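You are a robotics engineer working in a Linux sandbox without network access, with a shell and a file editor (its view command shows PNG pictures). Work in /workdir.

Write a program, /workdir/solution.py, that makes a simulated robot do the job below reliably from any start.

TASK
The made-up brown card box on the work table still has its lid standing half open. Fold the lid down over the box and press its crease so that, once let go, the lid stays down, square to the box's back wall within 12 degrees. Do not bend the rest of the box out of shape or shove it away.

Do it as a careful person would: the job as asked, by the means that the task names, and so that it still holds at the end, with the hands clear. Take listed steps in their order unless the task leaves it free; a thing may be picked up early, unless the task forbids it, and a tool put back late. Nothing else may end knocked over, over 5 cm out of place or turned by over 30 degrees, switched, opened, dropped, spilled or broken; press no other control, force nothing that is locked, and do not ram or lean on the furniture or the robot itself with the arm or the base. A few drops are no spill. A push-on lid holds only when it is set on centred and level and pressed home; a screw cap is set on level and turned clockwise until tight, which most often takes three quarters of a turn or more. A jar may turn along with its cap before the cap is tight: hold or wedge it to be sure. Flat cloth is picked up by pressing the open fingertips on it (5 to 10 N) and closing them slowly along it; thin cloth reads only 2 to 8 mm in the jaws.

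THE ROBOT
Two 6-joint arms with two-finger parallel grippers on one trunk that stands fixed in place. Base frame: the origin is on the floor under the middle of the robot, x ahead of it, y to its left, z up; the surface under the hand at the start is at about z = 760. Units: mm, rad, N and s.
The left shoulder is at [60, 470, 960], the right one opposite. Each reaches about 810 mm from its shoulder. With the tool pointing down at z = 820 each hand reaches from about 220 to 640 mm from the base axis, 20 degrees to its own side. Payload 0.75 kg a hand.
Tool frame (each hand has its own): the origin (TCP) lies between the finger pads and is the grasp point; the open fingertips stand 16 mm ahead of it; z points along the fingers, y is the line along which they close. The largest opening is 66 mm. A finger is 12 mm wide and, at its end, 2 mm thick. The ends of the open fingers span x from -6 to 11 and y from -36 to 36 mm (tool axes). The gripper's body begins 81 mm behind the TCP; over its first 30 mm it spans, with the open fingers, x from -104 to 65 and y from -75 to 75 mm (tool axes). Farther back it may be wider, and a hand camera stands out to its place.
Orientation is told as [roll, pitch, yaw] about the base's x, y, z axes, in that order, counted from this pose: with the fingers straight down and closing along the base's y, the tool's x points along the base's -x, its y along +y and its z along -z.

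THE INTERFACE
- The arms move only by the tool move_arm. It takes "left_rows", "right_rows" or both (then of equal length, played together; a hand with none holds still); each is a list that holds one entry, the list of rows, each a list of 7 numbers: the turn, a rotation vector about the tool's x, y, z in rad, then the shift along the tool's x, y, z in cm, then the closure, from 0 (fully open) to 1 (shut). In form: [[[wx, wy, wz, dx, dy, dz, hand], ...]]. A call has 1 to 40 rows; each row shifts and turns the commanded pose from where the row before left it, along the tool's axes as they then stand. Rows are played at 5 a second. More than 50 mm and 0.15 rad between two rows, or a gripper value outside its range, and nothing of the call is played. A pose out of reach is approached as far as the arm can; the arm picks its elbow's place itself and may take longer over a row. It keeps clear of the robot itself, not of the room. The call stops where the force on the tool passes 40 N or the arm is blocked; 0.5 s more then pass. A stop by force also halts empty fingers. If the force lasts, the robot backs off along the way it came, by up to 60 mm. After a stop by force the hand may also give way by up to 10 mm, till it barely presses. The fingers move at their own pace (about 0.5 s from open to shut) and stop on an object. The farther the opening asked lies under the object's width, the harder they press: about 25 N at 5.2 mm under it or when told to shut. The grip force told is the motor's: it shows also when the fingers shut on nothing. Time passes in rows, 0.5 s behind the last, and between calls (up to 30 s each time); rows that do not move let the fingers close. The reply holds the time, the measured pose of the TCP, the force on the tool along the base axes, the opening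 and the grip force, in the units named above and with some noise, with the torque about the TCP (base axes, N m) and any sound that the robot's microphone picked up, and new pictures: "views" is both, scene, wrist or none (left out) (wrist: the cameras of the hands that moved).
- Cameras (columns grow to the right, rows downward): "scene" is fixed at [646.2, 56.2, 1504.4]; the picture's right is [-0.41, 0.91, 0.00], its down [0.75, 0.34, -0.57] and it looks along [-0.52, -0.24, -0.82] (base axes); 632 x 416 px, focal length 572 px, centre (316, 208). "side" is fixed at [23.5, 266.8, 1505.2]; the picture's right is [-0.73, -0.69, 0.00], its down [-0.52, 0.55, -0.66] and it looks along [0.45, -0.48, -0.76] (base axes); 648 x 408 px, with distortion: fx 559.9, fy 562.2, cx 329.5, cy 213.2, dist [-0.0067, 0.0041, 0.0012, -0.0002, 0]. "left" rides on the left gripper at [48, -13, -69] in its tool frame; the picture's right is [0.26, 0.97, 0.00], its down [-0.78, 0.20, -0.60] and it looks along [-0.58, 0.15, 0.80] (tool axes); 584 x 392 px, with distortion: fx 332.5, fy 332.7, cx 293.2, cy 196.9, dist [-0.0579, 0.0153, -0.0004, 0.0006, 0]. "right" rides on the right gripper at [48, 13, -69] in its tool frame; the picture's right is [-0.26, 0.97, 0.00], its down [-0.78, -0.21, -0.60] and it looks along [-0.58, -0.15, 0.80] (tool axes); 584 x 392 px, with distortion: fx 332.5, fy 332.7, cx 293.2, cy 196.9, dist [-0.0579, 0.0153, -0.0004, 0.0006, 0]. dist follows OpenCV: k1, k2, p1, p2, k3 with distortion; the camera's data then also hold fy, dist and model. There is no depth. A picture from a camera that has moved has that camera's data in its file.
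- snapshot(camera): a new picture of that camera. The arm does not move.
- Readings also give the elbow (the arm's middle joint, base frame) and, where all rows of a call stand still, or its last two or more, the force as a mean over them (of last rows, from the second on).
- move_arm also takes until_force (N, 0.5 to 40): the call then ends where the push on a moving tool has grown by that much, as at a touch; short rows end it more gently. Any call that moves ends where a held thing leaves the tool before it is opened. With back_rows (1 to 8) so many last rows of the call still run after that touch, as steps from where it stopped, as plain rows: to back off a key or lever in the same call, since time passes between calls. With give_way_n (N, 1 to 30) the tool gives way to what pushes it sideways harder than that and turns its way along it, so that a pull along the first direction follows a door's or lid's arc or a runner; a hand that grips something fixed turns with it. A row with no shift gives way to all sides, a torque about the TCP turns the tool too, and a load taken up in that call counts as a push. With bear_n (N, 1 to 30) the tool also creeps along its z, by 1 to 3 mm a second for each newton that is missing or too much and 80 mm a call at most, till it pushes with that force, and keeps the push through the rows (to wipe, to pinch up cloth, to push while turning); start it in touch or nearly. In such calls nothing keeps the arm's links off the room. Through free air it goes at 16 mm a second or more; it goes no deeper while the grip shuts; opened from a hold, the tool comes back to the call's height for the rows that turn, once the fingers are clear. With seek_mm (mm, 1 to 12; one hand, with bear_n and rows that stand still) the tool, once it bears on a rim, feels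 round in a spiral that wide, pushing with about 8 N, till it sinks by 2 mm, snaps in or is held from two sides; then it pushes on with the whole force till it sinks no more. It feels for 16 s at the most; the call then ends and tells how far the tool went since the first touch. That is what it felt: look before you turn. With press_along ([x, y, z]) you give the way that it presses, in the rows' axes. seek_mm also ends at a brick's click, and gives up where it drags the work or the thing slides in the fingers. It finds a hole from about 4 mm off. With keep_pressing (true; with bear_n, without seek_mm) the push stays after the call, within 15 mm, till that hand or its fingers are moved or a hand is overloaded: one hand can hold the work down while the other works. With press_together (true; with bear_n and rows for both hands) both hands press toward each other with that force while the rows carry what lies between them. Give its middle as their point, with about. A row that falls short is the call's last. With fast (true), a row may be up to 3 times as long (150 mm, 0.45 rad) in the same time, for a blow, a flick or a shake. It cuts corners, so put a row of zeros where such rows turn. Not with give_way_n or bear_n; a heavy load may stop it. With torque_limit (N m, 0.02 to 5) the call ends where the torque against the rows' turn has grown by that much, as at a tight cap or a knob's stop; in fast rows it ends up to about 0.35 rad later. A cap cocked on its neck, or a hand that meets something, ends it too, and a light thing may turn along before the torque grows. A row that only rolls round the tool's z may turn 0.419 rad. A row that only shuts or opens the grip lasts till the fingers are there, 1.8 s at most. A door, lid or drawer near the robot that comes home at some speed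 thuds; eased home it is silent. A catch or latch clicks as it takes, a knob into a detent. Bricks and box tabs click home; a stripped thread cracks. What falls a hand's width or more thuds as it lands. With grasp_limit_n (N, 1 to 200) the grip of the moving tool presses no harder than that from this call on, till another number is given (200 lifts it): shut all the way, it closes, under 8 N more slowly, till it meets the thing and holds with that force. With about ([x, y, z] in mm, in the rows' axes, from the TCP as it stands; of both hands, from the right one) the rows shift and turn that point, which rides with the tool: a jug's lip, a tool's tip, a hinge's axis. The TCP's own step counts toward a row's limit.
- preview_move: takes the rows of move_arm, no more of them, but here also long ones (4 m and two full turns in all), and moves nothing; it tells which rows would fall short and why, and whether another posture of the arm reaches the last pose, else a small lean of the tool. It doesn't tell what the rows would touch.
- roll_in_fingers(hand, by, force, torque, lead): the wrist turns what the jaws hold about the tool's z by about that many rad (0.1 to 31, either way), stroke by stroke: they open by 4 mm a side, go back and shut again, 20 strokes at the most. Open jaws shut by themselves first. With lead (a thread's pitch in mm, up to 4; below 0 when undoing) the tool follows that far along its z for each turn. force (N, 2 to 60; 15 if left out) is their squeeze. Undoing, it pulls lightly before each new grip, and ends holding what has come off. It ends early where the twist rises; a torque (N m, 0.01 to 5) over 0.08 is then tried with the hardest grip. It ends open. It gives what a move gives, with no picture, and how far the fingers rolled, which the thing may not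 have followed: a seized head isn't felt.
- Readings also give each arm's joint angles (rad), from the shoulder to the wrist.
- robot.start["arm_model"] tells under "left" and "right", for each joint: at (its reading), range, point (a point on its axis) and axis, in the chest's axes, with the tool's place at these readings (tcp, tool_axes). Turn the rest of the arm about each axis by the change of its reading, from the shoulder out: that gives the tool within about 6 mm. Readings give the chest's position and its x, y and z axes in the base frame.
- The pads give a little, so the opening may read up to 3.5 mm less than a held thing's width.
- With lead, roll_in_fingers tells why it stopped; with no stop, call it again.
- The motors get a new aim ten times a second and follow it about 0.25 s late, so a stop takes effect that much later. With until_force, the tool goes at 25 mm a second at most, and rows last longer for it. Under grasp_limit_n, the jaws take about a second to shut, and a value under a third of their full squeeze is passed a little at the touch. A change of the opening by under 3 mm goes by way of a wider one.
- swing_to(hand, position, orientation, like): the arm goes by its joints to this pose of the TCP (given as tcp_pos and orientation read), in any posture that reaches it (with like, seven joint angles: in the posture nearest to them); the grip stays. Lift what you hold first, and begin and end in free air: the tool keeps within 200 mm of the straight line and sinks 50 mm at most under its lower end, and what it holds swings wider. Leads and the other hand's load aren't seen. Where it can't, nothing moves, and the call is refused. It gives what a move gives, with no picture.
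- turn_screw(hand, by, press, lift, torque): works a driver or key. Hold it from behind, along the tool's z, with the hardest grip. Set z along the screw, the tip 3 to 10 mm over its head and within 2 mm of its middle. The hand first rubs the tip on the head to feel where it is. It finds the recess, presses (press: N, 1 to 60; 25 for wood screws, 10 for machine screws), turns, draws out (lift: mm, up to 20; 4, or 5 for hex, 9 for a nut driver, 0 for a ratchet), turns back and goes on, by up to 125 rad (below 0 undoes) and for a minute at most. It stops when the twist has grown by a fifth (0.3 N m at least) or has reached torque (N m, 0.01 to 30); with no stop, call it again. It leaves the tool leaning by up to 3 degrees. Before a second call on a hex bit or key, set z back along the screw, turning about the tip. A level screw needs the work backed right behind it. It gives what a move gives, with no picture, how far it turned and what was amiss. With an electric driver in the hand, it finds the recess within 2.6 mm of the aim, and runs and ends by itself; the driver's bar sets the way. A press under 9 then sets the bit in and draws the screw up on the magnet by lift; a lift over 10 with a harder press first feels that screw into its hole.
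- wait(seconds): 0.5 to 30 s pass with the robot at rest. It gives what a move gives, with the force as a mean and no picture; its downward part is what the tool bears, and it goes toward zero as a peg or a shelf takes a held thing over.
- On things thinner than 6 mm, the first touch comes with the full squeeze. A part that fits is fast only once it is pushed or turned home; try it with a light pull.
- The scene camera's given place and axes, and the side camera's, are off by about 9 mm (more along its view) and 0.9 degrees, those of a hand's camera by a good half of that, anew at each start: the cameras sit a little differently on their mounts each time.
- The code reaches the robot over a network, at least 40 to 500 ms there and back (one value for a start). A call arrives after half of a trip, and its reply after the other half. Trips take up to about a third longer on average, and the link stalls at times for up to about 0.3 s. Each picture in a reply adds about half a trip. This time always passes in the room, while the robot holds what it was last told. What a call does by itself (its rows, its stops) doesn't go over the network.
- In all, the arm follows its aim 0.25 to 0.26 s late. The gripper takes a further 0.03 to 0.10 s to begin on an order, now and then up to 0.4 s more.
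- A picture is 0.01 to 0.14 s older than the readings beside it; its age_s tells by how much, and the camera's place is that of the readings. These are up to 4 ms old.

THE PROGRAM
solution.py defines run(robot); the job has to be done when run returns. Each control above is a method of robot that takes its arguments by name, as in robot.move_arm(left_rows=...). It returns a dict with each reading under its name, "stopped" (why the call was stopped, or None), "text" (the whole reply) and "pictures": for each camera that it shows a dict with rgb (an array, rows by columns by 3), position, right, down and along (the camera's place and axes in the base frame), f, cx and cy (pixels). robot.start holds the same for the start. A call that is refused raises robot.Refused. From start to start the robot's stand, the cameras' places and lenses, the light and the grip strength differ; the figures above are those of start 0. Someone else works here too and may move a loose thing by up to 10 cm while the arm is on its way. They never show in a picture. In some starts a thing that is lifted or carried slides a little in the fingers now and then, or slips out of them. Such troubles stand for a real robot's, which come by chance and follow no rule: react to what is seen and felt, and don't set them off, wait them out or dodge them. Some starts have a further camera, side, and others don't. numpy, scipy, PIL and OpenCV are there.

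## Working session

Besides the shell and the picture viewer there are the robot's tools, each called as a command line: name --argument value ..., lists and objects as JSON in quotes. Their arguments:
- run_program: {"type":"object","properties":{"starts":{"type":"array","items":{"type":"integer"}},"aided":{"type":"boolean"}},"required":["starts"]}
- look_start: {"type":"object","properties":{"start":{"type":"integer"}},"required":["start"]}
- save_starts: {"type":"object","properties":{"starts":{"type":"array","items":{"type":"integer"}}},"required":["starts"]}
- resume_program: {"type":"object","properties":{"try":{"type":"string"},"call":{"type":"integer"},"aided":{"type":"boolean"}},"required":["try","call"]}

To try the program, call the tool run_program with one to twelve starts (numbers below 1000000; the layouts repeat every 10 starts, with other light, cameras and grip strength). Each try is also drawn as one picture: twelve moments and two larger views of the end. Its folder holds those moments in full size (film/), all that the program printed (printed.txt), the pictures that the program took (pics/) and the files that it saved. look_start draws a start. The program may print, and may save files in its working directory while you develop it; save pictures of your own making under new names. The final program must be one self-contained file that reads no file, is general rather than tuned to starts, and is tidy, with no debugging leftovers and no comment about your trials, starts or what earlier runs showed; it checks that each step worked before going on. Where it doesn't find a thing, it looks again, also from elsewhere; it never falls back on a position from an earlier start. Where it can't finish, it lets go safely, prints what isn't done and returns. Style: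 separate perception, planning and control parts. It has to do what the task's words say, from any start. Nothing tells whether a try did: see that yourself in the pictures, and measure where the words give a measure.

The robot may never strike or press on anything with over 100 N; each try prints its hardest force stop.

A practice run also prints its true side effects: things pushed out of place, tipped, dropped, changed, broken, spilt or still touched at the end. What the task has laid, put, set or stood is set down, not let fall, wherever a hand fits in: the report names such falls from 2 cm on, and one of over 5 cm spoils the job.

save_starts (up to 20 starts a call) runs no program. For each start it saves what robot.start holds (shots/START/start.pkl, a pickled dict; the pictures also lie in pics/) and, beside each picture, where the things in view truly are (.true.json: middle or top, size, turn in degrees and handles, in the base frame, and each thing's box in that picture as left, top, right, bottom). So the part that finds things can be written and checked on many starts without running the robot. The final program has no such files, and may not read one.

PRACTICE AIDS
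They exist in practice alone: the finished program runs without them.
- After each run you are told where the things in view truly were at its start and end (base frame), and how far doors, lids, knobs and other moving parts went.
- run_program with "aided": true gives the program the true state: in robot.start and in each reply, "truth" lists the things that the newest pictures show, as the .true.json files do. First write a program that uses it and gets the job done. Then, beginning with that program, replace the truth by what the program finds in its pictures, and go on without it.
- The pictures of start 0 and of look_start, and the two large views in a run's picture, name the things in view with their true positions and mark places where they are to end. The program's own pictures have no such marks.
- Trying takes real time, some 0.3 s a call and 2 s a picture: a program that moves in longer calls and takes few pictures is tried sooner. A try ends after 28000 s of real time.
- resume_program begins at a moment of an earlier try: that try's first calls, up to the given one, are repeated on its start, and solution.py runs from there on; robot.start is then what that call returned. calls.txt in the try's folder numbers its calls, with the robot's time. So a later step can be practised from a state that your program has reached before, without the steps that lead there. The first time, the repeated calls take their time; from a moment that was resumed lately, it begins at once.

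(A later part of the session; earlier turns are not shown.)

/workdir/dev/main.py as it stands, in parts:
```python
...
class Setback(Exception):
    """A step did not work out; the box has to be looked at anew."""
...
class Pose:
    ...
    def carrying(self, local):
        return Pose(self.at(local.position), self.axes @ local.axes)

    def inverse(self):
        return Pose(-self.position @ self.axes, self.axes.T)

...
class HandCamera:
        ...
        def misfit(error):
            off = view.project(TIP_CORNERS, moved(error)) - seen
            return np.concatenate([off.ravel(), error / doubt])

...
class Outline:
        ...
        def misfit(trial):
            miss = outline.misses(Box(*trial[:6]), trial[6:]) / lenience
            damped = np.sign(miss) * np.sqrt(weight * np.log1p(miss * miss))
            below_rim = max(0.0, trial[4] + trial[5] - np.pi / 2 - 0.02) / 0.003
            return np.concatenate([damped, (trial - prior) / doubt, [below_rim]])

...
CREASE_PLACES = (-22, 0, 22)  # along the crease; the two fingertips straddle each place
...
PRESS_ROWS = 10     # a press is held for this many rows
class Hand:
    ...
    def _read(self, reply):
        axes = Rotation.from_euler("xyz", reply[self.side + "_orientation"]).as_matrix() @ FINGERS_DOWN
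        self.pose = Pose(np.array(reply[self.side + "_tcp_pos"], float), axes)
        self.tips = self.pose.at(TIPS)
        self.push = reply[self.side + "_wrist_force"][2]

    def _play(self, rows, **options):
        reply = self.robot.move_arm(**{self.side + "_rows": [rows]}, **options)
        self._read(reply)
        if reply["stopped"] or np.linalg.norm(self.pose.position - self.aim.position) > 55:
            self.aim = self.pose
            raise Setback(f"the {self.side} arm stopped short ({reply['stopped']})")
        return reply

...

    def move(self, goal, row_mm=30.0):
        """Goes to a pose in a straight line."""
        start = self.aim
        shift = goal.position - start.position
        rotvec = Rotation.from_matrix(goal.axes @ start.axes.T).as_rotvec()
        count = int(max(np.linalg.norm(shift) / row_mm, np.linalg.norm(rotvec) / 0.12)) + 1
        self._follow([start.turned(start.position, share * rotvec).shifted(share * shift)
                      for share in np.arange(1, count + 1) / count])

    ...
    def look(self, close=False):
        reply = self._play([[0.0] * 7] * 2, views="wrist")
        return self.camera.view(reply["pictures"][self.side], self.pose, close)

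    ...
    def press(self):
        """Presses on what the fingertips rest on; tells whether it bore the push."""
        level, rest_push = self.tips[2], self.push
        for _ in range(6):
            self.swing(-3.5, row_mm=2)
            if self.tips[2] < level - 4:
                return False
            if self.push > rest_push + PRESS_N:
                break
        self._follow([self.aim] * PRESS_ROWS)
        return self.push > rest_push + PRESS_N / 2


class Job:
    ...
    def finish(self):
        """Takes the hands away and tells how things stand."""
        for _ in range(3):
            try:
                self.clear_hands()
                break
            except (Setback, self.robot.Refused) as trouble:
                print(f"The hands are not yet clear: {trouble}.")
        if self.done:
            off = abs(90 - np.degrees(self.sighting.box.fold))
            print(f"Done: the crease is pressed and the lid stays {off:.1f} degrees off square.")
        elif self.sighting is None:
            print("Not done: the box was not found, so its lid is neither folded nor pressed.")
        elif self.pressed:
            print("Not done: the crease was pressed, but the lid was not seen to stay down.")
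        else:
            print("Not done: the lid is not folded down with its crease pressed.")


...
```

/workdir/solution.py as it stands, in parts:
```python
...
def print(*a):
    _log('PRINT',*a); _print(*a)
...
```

run_program --starts '[9,12,15,16,17]' --aided true

```text
start 9: the program ran to its end; ended at 171 s after 87 calls; force stops 0; side effects: none; picture: runs/013_start9/film.png
truly, at the start (base frame, mm): kraft box lid middle [349.0, 0.0, 885.0], turned to 39.1 degrees (shut 90.0, open 0.0); kraft box right lip tab middle [302.0, -87.0, 903.0], turned to 90.0 degrees (shut 90.0, open 0.0); kraft box left lip tab middle [302.0, 87.0, 903.0], turned to 90.0 degrees (shut 90.0, open 0.0); kraft box right lid flap middle [338.0, -92.0, 874.0], turned to 77.0 degrees (shut 90.0, open 0.0); kraft box lid lip middle [293.0, 0.0, 917.0], turned to 79.4 degrees (shut 90.0, open 0.0); kraft box left lid flap middle [338.0, 92.0, 874.0], turned to 77.0 degrees (shut 90.0, open 0.0); kraft box right side wall middle [339.0, -86.0, 801.0], turned to 90.0 degrees (shut 90.0, open 0.0); kraft box right front flap middle [324.0, -85.0, 801.0], turned to 90.0 degrees (shut 90.0, open 0.0); kraft box left front flap middle [325.0, 85.0, 801.0], turned to 90.0 degrees (shut 90.0, open 0.0); kraft box left side wall middle [339.0, 86.0, 801.0], turned to 90.0 degrees (shut 90.0, open 0.0); kraft box front wall middle [283.0, 0.0, 801.0], turned to 91.2 degrees (shut 90.0, open 0.0); kraft box back wall middle [393.0, 0.0, 802.0], turned to 94.9 degrees (shut 90.0, open 0.0); kraft box middle [339.0, 0.0, 760.0], turned -90.0 degrees; top blank left front flap middle [505.0, -338.0, 783.0], turned to -0.0 degrees (shut 90.0, open 0.0); second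 blank left front flap middle [506.0, -338.0, 782.0], turned to -0.0 degrees (shut 90.0, open 0.0); third blank left front flap middle [507.0, -337.0, 781.0], turned to -0.0 degrees (shut 90.0, open 0.0)
truly, at the end (base frame, mm): kraft box lid middle [359.0, 0.0, 845.0], turned to 82.5 degrees (shut 90.0, open 0.0); top blank left front flap middle [505.0, -338.0, 783.0], turned to -0.0 degrees (shut 90.0, open 0.0); third blank left front flap middle [507.0, -337.0, 781.0], turned to -0.0 degrees (shut 90.0, open 0.0); fourth blank left front flap middle [506.0, -337.0, 781.0], turned to -0.0 degrees (shut 90.0, open 0.0); sixth blank left front flap middle [506.0, -336.0, 779.0], turned to -0.0 degrees (shut 90.0, open 0.0); seventh blank left front flap middle [508.0, -335.0, 778.0], turned to -0.0 degrees (shut 90.0, open 0.0); ninth blank left front flap middle [507.0, -335.0, 777.0], turned to -0.0 degrees (shut 90.0, open 0.0); eleventh blank left front flap middle [507.0, -330.0, 775.0], turned to -0.0 degrees (shut 90.0, open 0.0); top blank front wall middle [497.0, -464.0, 783.0], turned to -0.1 degrees (shut 90.0, open 0.0); thirteenth blank left front flap middle [507.0, -330.0, 774.0], turned to -0.0 degrees (shut 90.0, open 0.0); fourteenth blank left front flap middle [507.0, -329.0, 773.0], turned to -0.0 degrees (shut 90.0, open 0.0); fourth blank front wall middle [498.0, -463.0, 781.0], turned to -0.1 degrees (shut 90.0, open 0.0); sixth blank front wall middle [498.0, -462.0, 779.0], turned to -0.1 degrees (shut 90.0, open 0.0); fifteenth blank left front flap middle [508.0, -328.0, 772.0], turned to -0.0 degrees (shut 90.0, open 0.0); sixteenth blank left front flap middle [507.0, -328.0, 771.0], turned to -0.0 degrees (shut 90.0, open 0.0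); seventeenth blank left front flap middle [508.0, -327.0, 770.0], turned to -0.0 degrees (shut 90.0, open 0.0)
truly, parts that move: kraft box lid turns from 90 (shut) to 0 (open) degrees: 39.1 at the start, 39.1 to 85.5 on the way, 82.5 at the end; kraft box right lip tab turns from 90 (shut) to 0 (open) degrees: 90 at the start, 90 to 90 on the way, 90 at the end; kraft box left lip tab turns from 90 (shut) to 0 (open) degrees: 90 at the start, 90 to 90 on the way, 90 at the end; kraft box right lid flap turns from 90 (shut) to 0 (open) degrees: 77 at the start, 77 to 77 on the way, 77 at the end; kraft box lid lip turns from 90 (shut) to 0 (open) degrees: 79.4 at the start, 79 to 79.7 on the way, 79 at the end; kraft box left lid flap turns from 90 (shut) to 0 (open) degrees: 77 at the start, 77 to 77 on the way, 77 at the end; kraft box right side wall turns from 90 (shut) to 0 (open) degrees: 90 at the start, 90 to 90 on the way, 90 at the end; kraft box right front flap turns from 90 (shut) to 0 (open) degrees: 90 at the start, 90 to 90 on the way, 90 at the end
MODE blindfold
INJECT blindfold stale by (-42 66) yaw -7
Looking again: the fingertips met no lid.
Done: the crease is pressed and the lid stays 7.4 degrees off square.

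start 12: the program ran to its end; ended at 139 s after 69 calls; force stops 0; side effects: none; picture: runs/013_start12/film.png
truly, at the start (base frame, mm): kraft box lid middle [349.0, -50.0, 885.0], turned to 39.1 degrees (shut 90.0, open 0.0); kraft box left lip tab middle [302.0, 37.0, 903.0], turned to 90.0 degrees (shut 90.0, open 0.0); kraft box lid lip middle [293.0, -50.0, 917.0], turned to 79.4 degrees (shut 90.0, open 0.0); kraft box left lid flap middle [338.0, 42.0, 874.0], turned to 77.0 degrees (shut 90.0, open 0.0); kraft box right lid flap middle [338.0, -142.0, 874.0], turned to 77.0 degrees (shut 90.0, open 0.0); kraft box left front flap middle [325.0, 35.0, 801.0], turned to 90.0 degrees (shut 90.0, open 0.0); top blank left front flap middle [505.0, -388.0, 783.0], turned to -0.0 degrees (shut 90.0, open 0.0); second blank left front flap middle [506.0, -388.0, 782.0], turned to -0.0 degrees (shut 90.0, open 0.0); kraft box left side wall middle [339.0, 36.0, 801.0], turned to 90.0 degrees (shut 90.0, open 0.0); third blank left front flap middle [507.0, -387.0, 781.0], turned to -0.0 degrees (shut 90.0, open 0.0); fourth blank left front flap middle [506.0, -387.0, 781.0], turned to -0.0 degrees (shut 90.0, open 0.0); fifth blank left front flap middle [507.0, -387.0, 780.0], turned to -0.0 degrees (shut 90.0, open 0.0); kraft box right back flap middle [376.0, -134.0, 801.0], turned to 94.0 degrees (shut 90.0, open 0.0); sixth blank left front flap middle [506.0, -386.0, 779.0], turned to -0.0 degrees (shut 90.0, open 0.0); seventh blank left front flap middle [508.0, -385.0, 778.0], turned to -0.0 degrees (shut 90.0, open 0.0); eighth blank left front flap middle [508.0, -385.0, 777.0], turned to -0.0 degrees (shut 90.0, open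 0.0)
truly, at the end (base frame, mm): kraft box lid middle [334.0, -47.0, 845.0], turned to 82.8 degrees (shut 90.0, open 0.0); kraft box right lid flap middle [334.0, -139.0, 829.0], turned to 77.0 degrees (shut 90.0, open 0.0); top blank left front flap middle [505.0, -388.0, 783.0], turned to -0.0 degrees (shut 90.0, open 0.0); third blank left front flap middle [507.0, -387.0, 781.0], turned to -0.0 degrees (shut 90.0, open 0.0); fourth blank left front flap middle [506.0, -387.0, 781.0], turned to -0.0 degrees (shut 90.0, open 0.0); kraft box right side wall middle [344.0, -133.0, 801.0], turned to 90.0 degrees (shut 90.0, open 0.0); sixth blank left front flap middle [506.0, -386.0, 779.0], turned to -0.0 degrees (shut 90.0, open 0.0); seventh blank left front flap middle [508.0, -385.0, 778.0], turned to -0.0 degrees (shut 90.0, open 0.0); ninth blank left front flap middle [507.0, -385.0, 777.0], turned to -0.0 degrees (shut 90.0, open 0.0); eleventh blank left front flap middle [507.0, -380.0, 775.0], turned to -0.0 degrees (shut 90.0, open 0.0); thirteenth blank left front flap middle [507.0, -380.0, 774.0], turned to -0.0 degrees (shut 90.0, open 0.0); fourteenth blank left front flap middle [507.0, -379.0, 773.0], turned to -0.0 degrees (shut 90.0, open 0.0); fifteenth blank left front flap middle [508.0, -378.0, 772.0], turned to -0.0 degrees (shut 90.0, open 0.0); sixteenth blank left front flap middle [507.0, -378.0, 771.0], turned to -0.0 degrees (shut 90.0, open 0.0); seventeenth blank left front flap middle [508.0, -377.0, 770.0], turned to -0.0 degrees (shut 90.0, open 0.0); nineteenth blank left front flap middle [507.0, -373.0, 769.0], turned to -0.0 degrees (shut 90.0, open 0.0)
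truly, parts that move: kraft box lid turns from 90 (shut) to 0 (open) degrees: 39.1 at the start, 39.1 to 85.7 on the way, 82.8 at the end; kraft box left lip tab turns from 90 (shut) to 0 (open) degrees: 90 at the start, 90 to 90 on the way, 90 at the end; kraft box lid lip turns from 90 (shut) to 0 (open) degrees: 79.4 at the start, 79 to 79.4 on the way, 79 at the end; kraft box left lid flap turns from 90 (shut) to 0 (open) degrees: 77 at the start, 77 to 77 on the way, 77 at the end; kraft box right lid flap turns from 90 (shut) to 0 (open) degrees: 77 at the start, 77 to 77 on the way, 77 at the end; kraft box left front flap turns from 90 (shut) to 0 (open) degrees: 90 at the start, 90 to 90 on the way, 90 at the end; top blank left front flap turns from 90 (shut) to 0 (open) degrees: -0 at the start, -0 to -0 on the way, -0 at the end; second blank left front flap turns from 90 (shut) to 0 (open) degrees: -0 at the start, -0 to -0 on the way, -0 at the end
MODE blindfold
INJECT blindfold stale by (23 70) yaw -5
Looking again: the box is not where it was.
Done: the crease is pressed and the lid stays 7.0 degrees off square.

start 15: the program ran to its end; ended at 133 s after 69 calls; force stops 0; side effects: none; picture: runs/013_start15/film.png
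truly, at the start (base frame, mm): kraft box lid middle [349.0, -50.0, 885.0], turned to 39.1 degrees (shut 90.0, open 0.0); kraft box left lid flap middle [338.0, 42.0, 874.0], turned to 77.0 degrees (shut 90.0, open 0.0); kraft box lid lip middle [293.0, -50.0, 917.0], turned to 79.4 degrees (shut 90.0, open 0.0); kraft box right lip tab middle [302.0, -137.0, 903.0], turned to 90.0 degrees (shut 90.0, open 0.0); kraft box left side wall middle [339.0, 36.0, 801.0], turned to 90.0 degrees (shut 90.0, open 0.0); kraft box left front flap middle [325.0, 35.0, 801.0], turned to 90.0 degrees (shut 90.0, open 0.0); kraft box right lid flap middle [338.0, -142.0, 874.0], turned to 77.0 degrees (shut 90.0, open 0.0); kraft box left back flap middle [376.0, 33.0, 801.0], turned to 94.0 degrees (shut 90.0, open 0.0); kraft box back wall middle [393.0, -50.0, 802.0], turned to 94.9 degrees (shut 90.0, open 0.0); kraft box front wall middle [283.0, -50.0, 801.0], turned to 91.2 degrees (shut 90.0, open 0.0); kraft box right side wall middle [339.0, -136.0, 801.0], turned to 90.0 degrees (shut 90.0, open 0.0); kraft box right front flap middle [324.0, -135.0, 801.0], turned to 90.0 degrees (shut 90.0, open 0.0); kraft box middle [339.0, -50.0, 760.0], turned -90.0 degrees; kraft box right back flap middle [376.0, -134.0, 801.0], turned to 94.0 degrees (shut 90.0, open 0.0); top blank left front flap middle [505.0, -388.0, 783.0], turned to -0.0 degrees (shut 90.0, open 0.0); second blank left front flap middle [506.0, -388.0, 782.0], turned to -0.0 degrees (shut 90.0, open 0.0)
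truly, at the end (base frame, mm): kraft box lid middle [335.0, -45.0, 845.0], turned to 82.6 degrees (shut 90.0, open 0.0); kraft box right lid flap middle [335.0, -137.0, 829.0], turned to 77.0 degrees (shut 90.0, open 0.0); kraft box right lip tab middle [288.0, -133.0, 825.0], turned to 90.0 degrees (shut 90.0, open 0.0); top blank left front flap middle [505.0, -388.0, 783.0], turned to -0.0 degrees (shut 90.0, open 0.0); kraft box right side wall middle [344.0, -131.0, 801.0], turned to 90.0 degrees (shut 90.0, open 0.0); third blank left front flap middle [507.0, -387.0, 781.0], turned to -0.0 degrees (shut 90.0, open 0.0); fourth blank left front flap middle [506.0, -387.0, 781.0], turned to -0.0 degrees (shut 90.0, open 0.0); sixth blank left front flap middle [506.0, -386.0, 779.0], turned to -0.0 degrees (shut 90.0, open 0.0); seventh blank left front flap middle [508.0, -385.0, 778.0], turned to -0.0 degrees (shut 90.0, open 0.0); ninth blank left front flap middle [507.0, -385.0, 777.0], turned to -0.0 degrees (shut 90.0, open 0.0); eleventh blank left front flap middle [507.0, -380.0, 775.0], turned to -0.0 degrees (shut 90.0, open 0.0); thirteenth blank left front flap middle [507.0, -380.0, 774.0], turned to -0.0 degrees (shut 90.0, open 0.0); fourteenth blank left front flap middle [507.0, -379.0, 773.0], turned to -0.0 degrees (shut 90.0, open 0.0); fifteenth blank left front flap middle [508.0, -378.0, 772.0], turned to -0.0 degrees (shut 90.0, open 0.0); sixteenth blank left front flap middle [507.0, -378.0, 771.0], turned to -0.0 degrees (shut 90.0, open 0.0); seventeenth blank left front flap middle [508.0, -377.0, 770.0], turned to -0.0 degrees (shut 90.0, open 0.0)
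truly, parts that move: kraft box lid turns from 90 (shut) to 0 (open) degrees: 39.1 at the start, 39.1 to 85.5 on the way, 82.6 at the end; kraft box left lid flap turns from 90 (shut) to 0 (open) degrees: 77 at the start, 77 to 77 on the way, 77 at the end; kraft box lid lip turns from 90 (shut) to 0 (open) degrees: 79.4 at the start, 79 to 79.4 on the way, 79 at the end; kraft box right lip tab turns from 90 (shut) to 0 (open) degrees: 90 at the start, 90 to 90 on the way, 90 at the end; kraft box left side wall turns from 90 (shut) to 0 (open) degrees: 90 at the start, 90 to 90 on the way, 90 at the end; kraft box left front flap turns from 90 (shut) to 0 (open) degrees: 90 at the start, 90 to 90 on the way, 90 at the end; kraft box right lid flap turns from 90 (shut) to 0 (open) degrees: 77 at the start, 77 to 77 on the way, 77 at the end; kraft box left back flap turns from 90 (shut) to 0 (open) degrees: 94 at the start, 94 to 94 on the way, 94 at the end
MODE blindfold
INJECT blindfold stale by (20 80) yaw -7
Looking again: the box is not where it was.
Done: the crease is pressed and the lid stays 7.1 degrees off square.

start 16: the program ran to its end; ended at 143 s after 74 calls; force stops 0; side effects: none; picture: runs/013_start16/film.png
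truly, at the start (base frame, mm): kraft box lid middle [349.0, 0.0, 885.0], turned to 39.1 degrees (shut 90.0, open 0.0); kraft box right lip tab middle [302.0, -87.0, 903.0], turned to 90.0 degrees (shut 90.0, open 0.0); kraft box left lid flap middle [338.0, 92.0, 874.0], turned to 77.0 degrees (shut 90.0, open 0.0); kraft box right lid flap middle [338.0, -92.0, 874.0], turned to 77.0 degrees (shut 90.0, open 0.0); kraft box lid lip middle [293.0, 0.0, 917.0], turned to 79.4 degrees (shut 90.0, open 0.0); kraft box left side wall middle [339.0, 86.0, 801.0], turned to 90.0 degrees (shut 90.0, open 0.0); kraft box right front flap middle [324.0, -85.0, 801.0], turned to 90.0 degrees (shut 90.0, open 0.0); kraft box left front flap middle [325.0, 85.0, 801.0], turned to 90.0 degrees (shut 90.0, open 0.0); kraft box right side wall middle [339.0, -86.0, 801.0], turned to 90.0 degrees (shut 90.0, open 0.0); kraft box left back flap middle [376.0, 83.0, 801.0], turned to 94.0 degrees (shut 90.0, open 0.0); kraft box right back flap middle [376.0, -84.0, 801.0], turned to 94.0 degrees (shut 90.0, open 0.0); kraft box front wall middle [283.0, 0.0, 801.0], turned to 91.2 degrees (shut 90.0, open 0.0); kraft box back wall middle [393.0, 0.0, 802.0], turned to 94.9 degrees (shut 90.0, open 0.0); kraft box middle [339.0, 0.0, 760.0], turned -90.0 degrees; top blank left front flap middle [505.0, -338.0, 783.0], turned to -0.0 degrees (shut 90.0, open 0.0); second blank left front flap middle [506.0, -338.0, 782.0], turned to -0.0 degrees (shut 90.0, open 0.0)
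truly, at the end (base frame, mm): kraft box lid middle [335.0, 4.0, 844.0], turned to 83.5 degrees (shut 90.0, open 0.0); top blank left front flap middle [505.0, -338.0, 783.0], turned to -0.0 degrees (shut 90.0, open 0.0); third blank left front flap middle [507.0, -337.0, 781.0], turned to -0.0 degrees (shut 90.0, open 0.0); fourth blank left front flap middle [506.0, -337.0, 781.0], turned to -0.0 degrees (shut 90.0, open 0.0); sixth blank left front flap middle [506.0, -336.0, 779.0], turned to -0.0 degrees (shut 90.0, open 0.0); seventh blank left front flap middle [508.0, -335.0, 778.0], turned to -0.0 degrees (shut 90.0, open 0.0); ninth blank left front flap middle [507.0, -335.0, 777.0], turned to -0.0 degrees (shut 90.0, open 0.0); eleventh blank left front flap middle [507.0, -330.0, 775.0], turned to -0.0 degrees (shut 90.0, open 0.0); thirteenth blank left front flap middle [507.0, -330.0, 774.0], turned to -0.0 degrees (shut 90.0, open 0.0); fourteenth blank left front flap middle [507.0, -329.0, 773.0], turned to -0.0 degrees (shut 90.0, open 0.0); top blank front wall middle [497.0, -464.0, 783.0], turned to -0.1 degrees (shut 90.0, open 0.0); fifteenth blank left front flap middle [508.0, -328.0, 772.0], turned to -0.0 degrees (shut 90.0, open 0.0); sixteenth blank left front flap middle [507.0, -328.0, 771.0], turned to -0.0 degrees (shut 90.0, open 0.0); kraft box left lid flap middle [334.0, 96.0, 829.0], turned to 77.0 degrees (shut 90.0, open 0.0); fourth blank front wall middle [498.0, -463.0, 781.0], turned to -0.1 degrees (shut 90.0, open 0.0); sixth blank front wall middle [498.0, -462.0, 779.0], turned to -0.1 degrees (shut 90.0, open 0.0)
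truly, parts that move: kraft box lid turns from 90 (shut) to 0 (open) degrees: 39.1 at the start, 39.1 to 86.3 on the way, 83.5 at the end; kraft box right lip tab turns from 90 (shut) to 0 (open) degrees: 90 at the start, 90 to 90 on the way, 90 at the end; kraft box left lid flap turns from 90 (shut) to 0 (open) degrees: 77 at the start, 77 to 77 on the way, 77 at the end; kraft box right lid flap turns from 90 (shut) to 0 (open) degrees: 77 at the start, 77 to 77 on the way, 77 at the end; kraft box lid lip turns from 90 (shut) to 0 (open) degrees: 79.4 at the start, 79 to 79.4 on the way, 79 at the end; kraft box left side wall turns from 90 (shut) to 0 (open) degrees: 90 at the start, 90 to 90 on the way, 90 at the end; kraft box right front flap turns from 90 (shut) to 0 (open) degrees: 90 at the start, 90 to 90 on the way, 90 at the end; kraft box left front flap turns from 90 (shut) to 0 (open) degrees: 90 at the start, 90 to 90 on the way, 90 at the end
MODE blindfold
INJECT blindfold stale by (-7 55) yaw -3
Looking again: the box is not where it was.
Done: the crease is pressed and the lid stays 6.4 degrees off square.

start 17: the program ran to its end; ended at 131 s after 74 calls; force stops 0; side effects: none; picture: runs/013_start17/film.png
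truly, at the start (base frame, mm): kraft box lid middle [349.0, -100.0, 885.0], turned to 39.1 degrees (shut 90.0, open 0.0); kraft box left lid flap middle [338.0, -8.0, 874.0], turned to 77.0 degrees (shut 90.0, open 0.0); kraft box lid lip middle [293.0, -100.0, 917.0], turned to 79.4 degrees (shut 90.0, open 0.0); kraft box left side wall middle [339.0, -14.0, 801.0], turned to 90.0 degrees (shut 90.0, open 0.0); kraft box left back flap middle [376.0, -17.0, 801.0], turned to 94.0 degrees (shut 90.0, open 0.0); kraft box left front flap middle [324.0, -15.0, 801.0], turned to 90.0 degrees (shut 90.0, open 0.0); kraft box right lid flap middle [338.0, -192.0, 874.0], turned to 77.0 degrees (shut 90.0, open 0.0); kraft box right lip tab middle [302.0, -187.0, 903.0], turned to 90.0 degrees (shut 90.0, open 0.0); kraft box back wall middle [393.0, -100.0, 802.0], turned to 94.9 degrees (shut 90.0, open 0.0); kraft box front wall middle [283.0, -100.0, 801.0], turned to 91.2 degrees (shut 90.0, open 0.0); kraft box right back flap middle [376.0, -184.0, 801.0], turned to 94.0 degrees (shut 90.0, open 0.0); kraft box right side wall middle [339.0, -186.0, 801.0], turned to 90.0 degrees (shut 90.0, open 0.0); kraft box middle [339.0, -100.0, 760.0], turned -90.0 degrees; kraft box right front flap middle [324.0, -185.0, 801.0], turned to 90.0 degrees (shut 90.0, open 0.0); top blank left front flap middle [505.0, -438.0, 783.0], turned to -0.0 degrees (shut 90.0, open 0.0); second blank left front flap middle [506.0, -438.0, 782.0], turned to -0.0 degrees (shut 90.0, open 0.0)
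truly, at the end (base frame, mm): kraft box lid middle [334.0, -97.0, 845.0], turned to 82.5 degrees (shut 90.0, open 0.0); kraft box right lid flap middle [334.0, -189.0, 829.0], turned to 77.0 degrees (shut 90.0, open 0.0); kraft box right lip tab middle [288.0, -185.0, 825.0], turned to 90.0 degrees (shut 90.0, open 0.0); kraft box right side wall middle [344.0, -183.0, 801.0], turned to 90.0 degrees (shut 90.0, open 0.0); kraft box right back flap middle [380.0, -180.0, 800.0], turned to 94.0 degrees (shut 90.0, open 0.0); top blank left front flap middle [505.0, -438.0, 783.0], turned to -0.0 degrees (shut 90.0, open 0.0); kraft box lid lip middle [272.0, -97.0, 829.0], turned to 79.0 degrees (shut 90.0, open 0.0); third blank left front flap middle [507.0, -437.0, 781.0], turned to -0.0 degrees (shut 90.0, open 0.0); fourth blank left front flap middle [506.0, -437.0, 781.0], turned to -0.0 degrees (shut 90.0, open 0.0); fifth blank left front flap middle [507.0, -437.0, 780.0], turned to -0.0 degrees (shut 90.0, open 0.0); sixth blank left front flap middle [506.0, -436.0, 779.0], turned to -0.0 degrees (shut 90.0, open 0.0); seventh blank left front flap middle [507.0, -435.0, 778.0], turned to -0.0 degrees (shut 90.0, open 0.0); ninth blank left front flap middle [507.0, -435.0, 777.0], turned to -0.0 degrees (shut 90.0, open 0.0); eleventh blank left front flap middle [507.0, -430.0, 775.0], turned to -0.0 degrees (shut 90.0, open 0.0); twelfth blank left front flap middle [507.0, -430.0, 774.0], turned to -0.0 degrees (shut 90.0, open 0.0); thirteenth blank left front flap middle [507.0, -430.0, 774.0], turned to -0.0 degrees (shut 90.0, open 0.0)
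truly, parts that move: kraft box lid turns from 90 (shut) to 0 (open) degrees: 39.1 at the start, 39.1 to 85.4 on the way, 82.5 at the end; kraft box left lid flap turns from 90 (shut) to 0 (open) degrees: 77 at the start, 77 to 77 on the way, 77 at the end; kraft box lid lip turns from 90 (shut) to 0 (open) degrees: 79.4 at the start, 79 to 79.4 on the way, 79 at the end; kraft box left side wall turns from 90 (shut) to 0 (open) degrees: 90 at the start, 90 to 90 on the way, 90 at the end; kraft box left back flap turns from 90 (shut) to 0 (open) degrees: 94 at the start, 94 to 94 on the way, 94 at the end; kraft box left front flap turns from 90 (shut) to 0 (open) degrees: 90 at the start, 90 to 90 on the way, 90 at the end; kraft box right lid flap turns from 90 (shut) to 0 (open) degrees: 77 at the start, 77 to 77 on the way, 77 at the end; kraft box right lip tab turns from 90 (shut) to 0 (open) degrees: 90 at the start, 90 to 90 on the way, 90 at the end
MODE prepress
INJECT prepress stale by (-57 -7) yaw -4
Looking again: the box is not where it was.
Done: the crease is pressed and the lid stays 7.4 degrees off square.
```

```bash
cd /workdir; python3 - <<'EOF'
s=open('dev/main.py').read()
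a='''            print(f"Done: the crease is pressed and the lid stays {off:.1f} degrees off square.")'''
b='''            print(f"Done: the crease is pressed at {len(self.pressed)} of {len(CREASE_PLACES)} places, "
                  f"and the lid stays down, {off:.1f} degrees off square.")'''
assert a in s
s=s.replace(a,b)
open('dev/main.py','w').write(s)
EOF
cp dev/main.py solution.py; python3 -m pyflakes solution.py 2>&1 | head; awk 'length>106{print FILENAME": "FNR": "length}' solution.py; grep -n -i -E "truth|pickle|open\(|debug|trial|todo" solution.py; wc -l solution.py; sed -n '/^class Job/,$p' solution.py | sed -n 1,75p
```

```text
python3.13: No module named pyflakes
353:        def misfit(trial):
354:            miss = outline.misses(Box(*trial[:6]), trial[6:]) / lenience
356:            below_rim = max(0.0, trial[4] + trial[5] - np.pi / 2 - 0.02) / 0.003
357:            return np.concatenate([damped, (trial - prior) / doubt, [below_rim]])
789 solution.py
class Job:
    """Finds the box, folds its lid, presses the crease and measures the result."""

    ROUNDS = 6
    ATTEMPTS_PER_PLACE = 3

    def __init__(self, robot):
        self.robot = robot
        self.hands = {side: Hand(robot, side) for side in ("left", "right")}
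        self.hand = None
        self.sighting = None
        self.pressed = set()
        self.attempts = Counter()
        self.done = False

    def carry_out(self):
        for _ in range(self.ROUNDS):
            try:
                self.clear_hands()
                self.inspect(self.locate())
                if not self.lid_is_square():
                    self.pressed.clear()
                    self.attempts.clear()
                    self.fold_lid()
                self.press_crease()
                self.inspect(self.sighting.box)
                self.done = self.lid_is_square()
                if self.done:
                    return
                print("The lid has sprung back; going over it again.")
            except (Setback, self.robot.Refused) as trouble:
                print(f"Looking again: {trouble}.")

    def clear_hands(self):
        for hand in self.hands.values():
            if np.linalg.norm(hand.aim.position - hand.plan.rest().position) > 1:
                hand.go_to(hand.plan.rest())

    def lid_is_square(self):
        return abs(self.sighting.box.fold - np.pi / 2) < SQUARE_WITHIN - MEASURING_MARGIN

    def locate(self):
        """Finds the box roughly: with the fixed cameras, or else with the hands' cameras."""
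        fixed = [name for name in ("scene", "side") if name in self.robot.start["pictures"]]
        found = search_box([View(self.robot.snapshot(camera=name)["pictures"][name]) for name in fixed])
        for hand in self.hands.values():
            for pose in hand.plan.survey_poses(hand.camera.mount):
                if found:
                    break
                hand.go_to(pose)
                found = search_box([hand.look()])
            self.clear_hands()
        if not found:
            raise Setback("the box was not found")
        return found.box

    def inspect(self, box):
        """Measures the whole box with the camera of the hand that is to work on it."""
        hand = self.hands["left" if box.y > 30 else "right"]
        if hand is not self.hand:
            self.clear_hands()
            self.hand = hand
        for attempt in range(3):
            poses = hand.plan.viewpoints(box.middle + 0.8 * WALL_HEIGHT * UP, box.yaw, hand.camera.mount)
            if not poses:
                break
            hand.go_to(poses[attempt % len(poses)])
            view = hand.look()
            seen = measure_box(view, box)
            if seen.support < 0.85:
                seen = search_box([view])
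            if seen and seen.support > 0.85 and seen.in_view > 0.75:
                self.sighting = seen
                return
            box = seen.box if seen else box
```

```bash
cd /workdir; python3 - <<'EOF'
s=open('dev/main.py').read()
old=s[s.index('    def _play(self, rows, **options):'):s.index('    def move(self, goal, row_mm=30.0):')]
s=s.replace(old,'''    def _play(self, path, **options):
        """Goes through these poses in one call, a row for each."""
        steps = [before.inverse().carrying(after) for before, after in zip([self.aim, *path], path)]
        rows = [[*Rotation.from_matrix(step.axes).as_rotvec(), *step.position / 10, 0.0] for step in steps]
        reply = self.robot.move_arm(**{self.side + "_rows": [np.round(rows, 6).tolist()]}, **options)
        self._read(reply)
        if reply["stopped"] or np.linalg.norm(self.pose.position - path[-1].position) > 55:
            self.aim = self.pose
            raise Setback(f"the {self.side} arm stopped short ({reply['stopped']})")
        self.aim = path[-1]
        return reply

    def _follow(self, path):
        for first in range(0, len(path), 40):
            self._play(path[first:first + 40])

''')
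a='self._play([[0.0] * 7] * 2, views="wrist")'; assert a in s
s=s.replace(a,'self._play([self.aim] * 2, views="wrist")')
s=s.replace('self._follow([self.aim] * PRESS_ROWS)','self._play([self.aim] * PRESS_ROWS)')
s=s.replace('misfit(trial)','misfit(values)').replace('trial[','values[').replace('(trial - prior)','(values - prior)')
open('dev/main.py','w').write(s)
EOF
cp dev/main.py solution.py; python3 -c "import solution"; grep -c trial solution.py; awk 'length>108{print FNR": "length}' solution.py; md5sum solution.py
```

```text
0
21b912a8256148d802e543896baa5c65  solution.py
```

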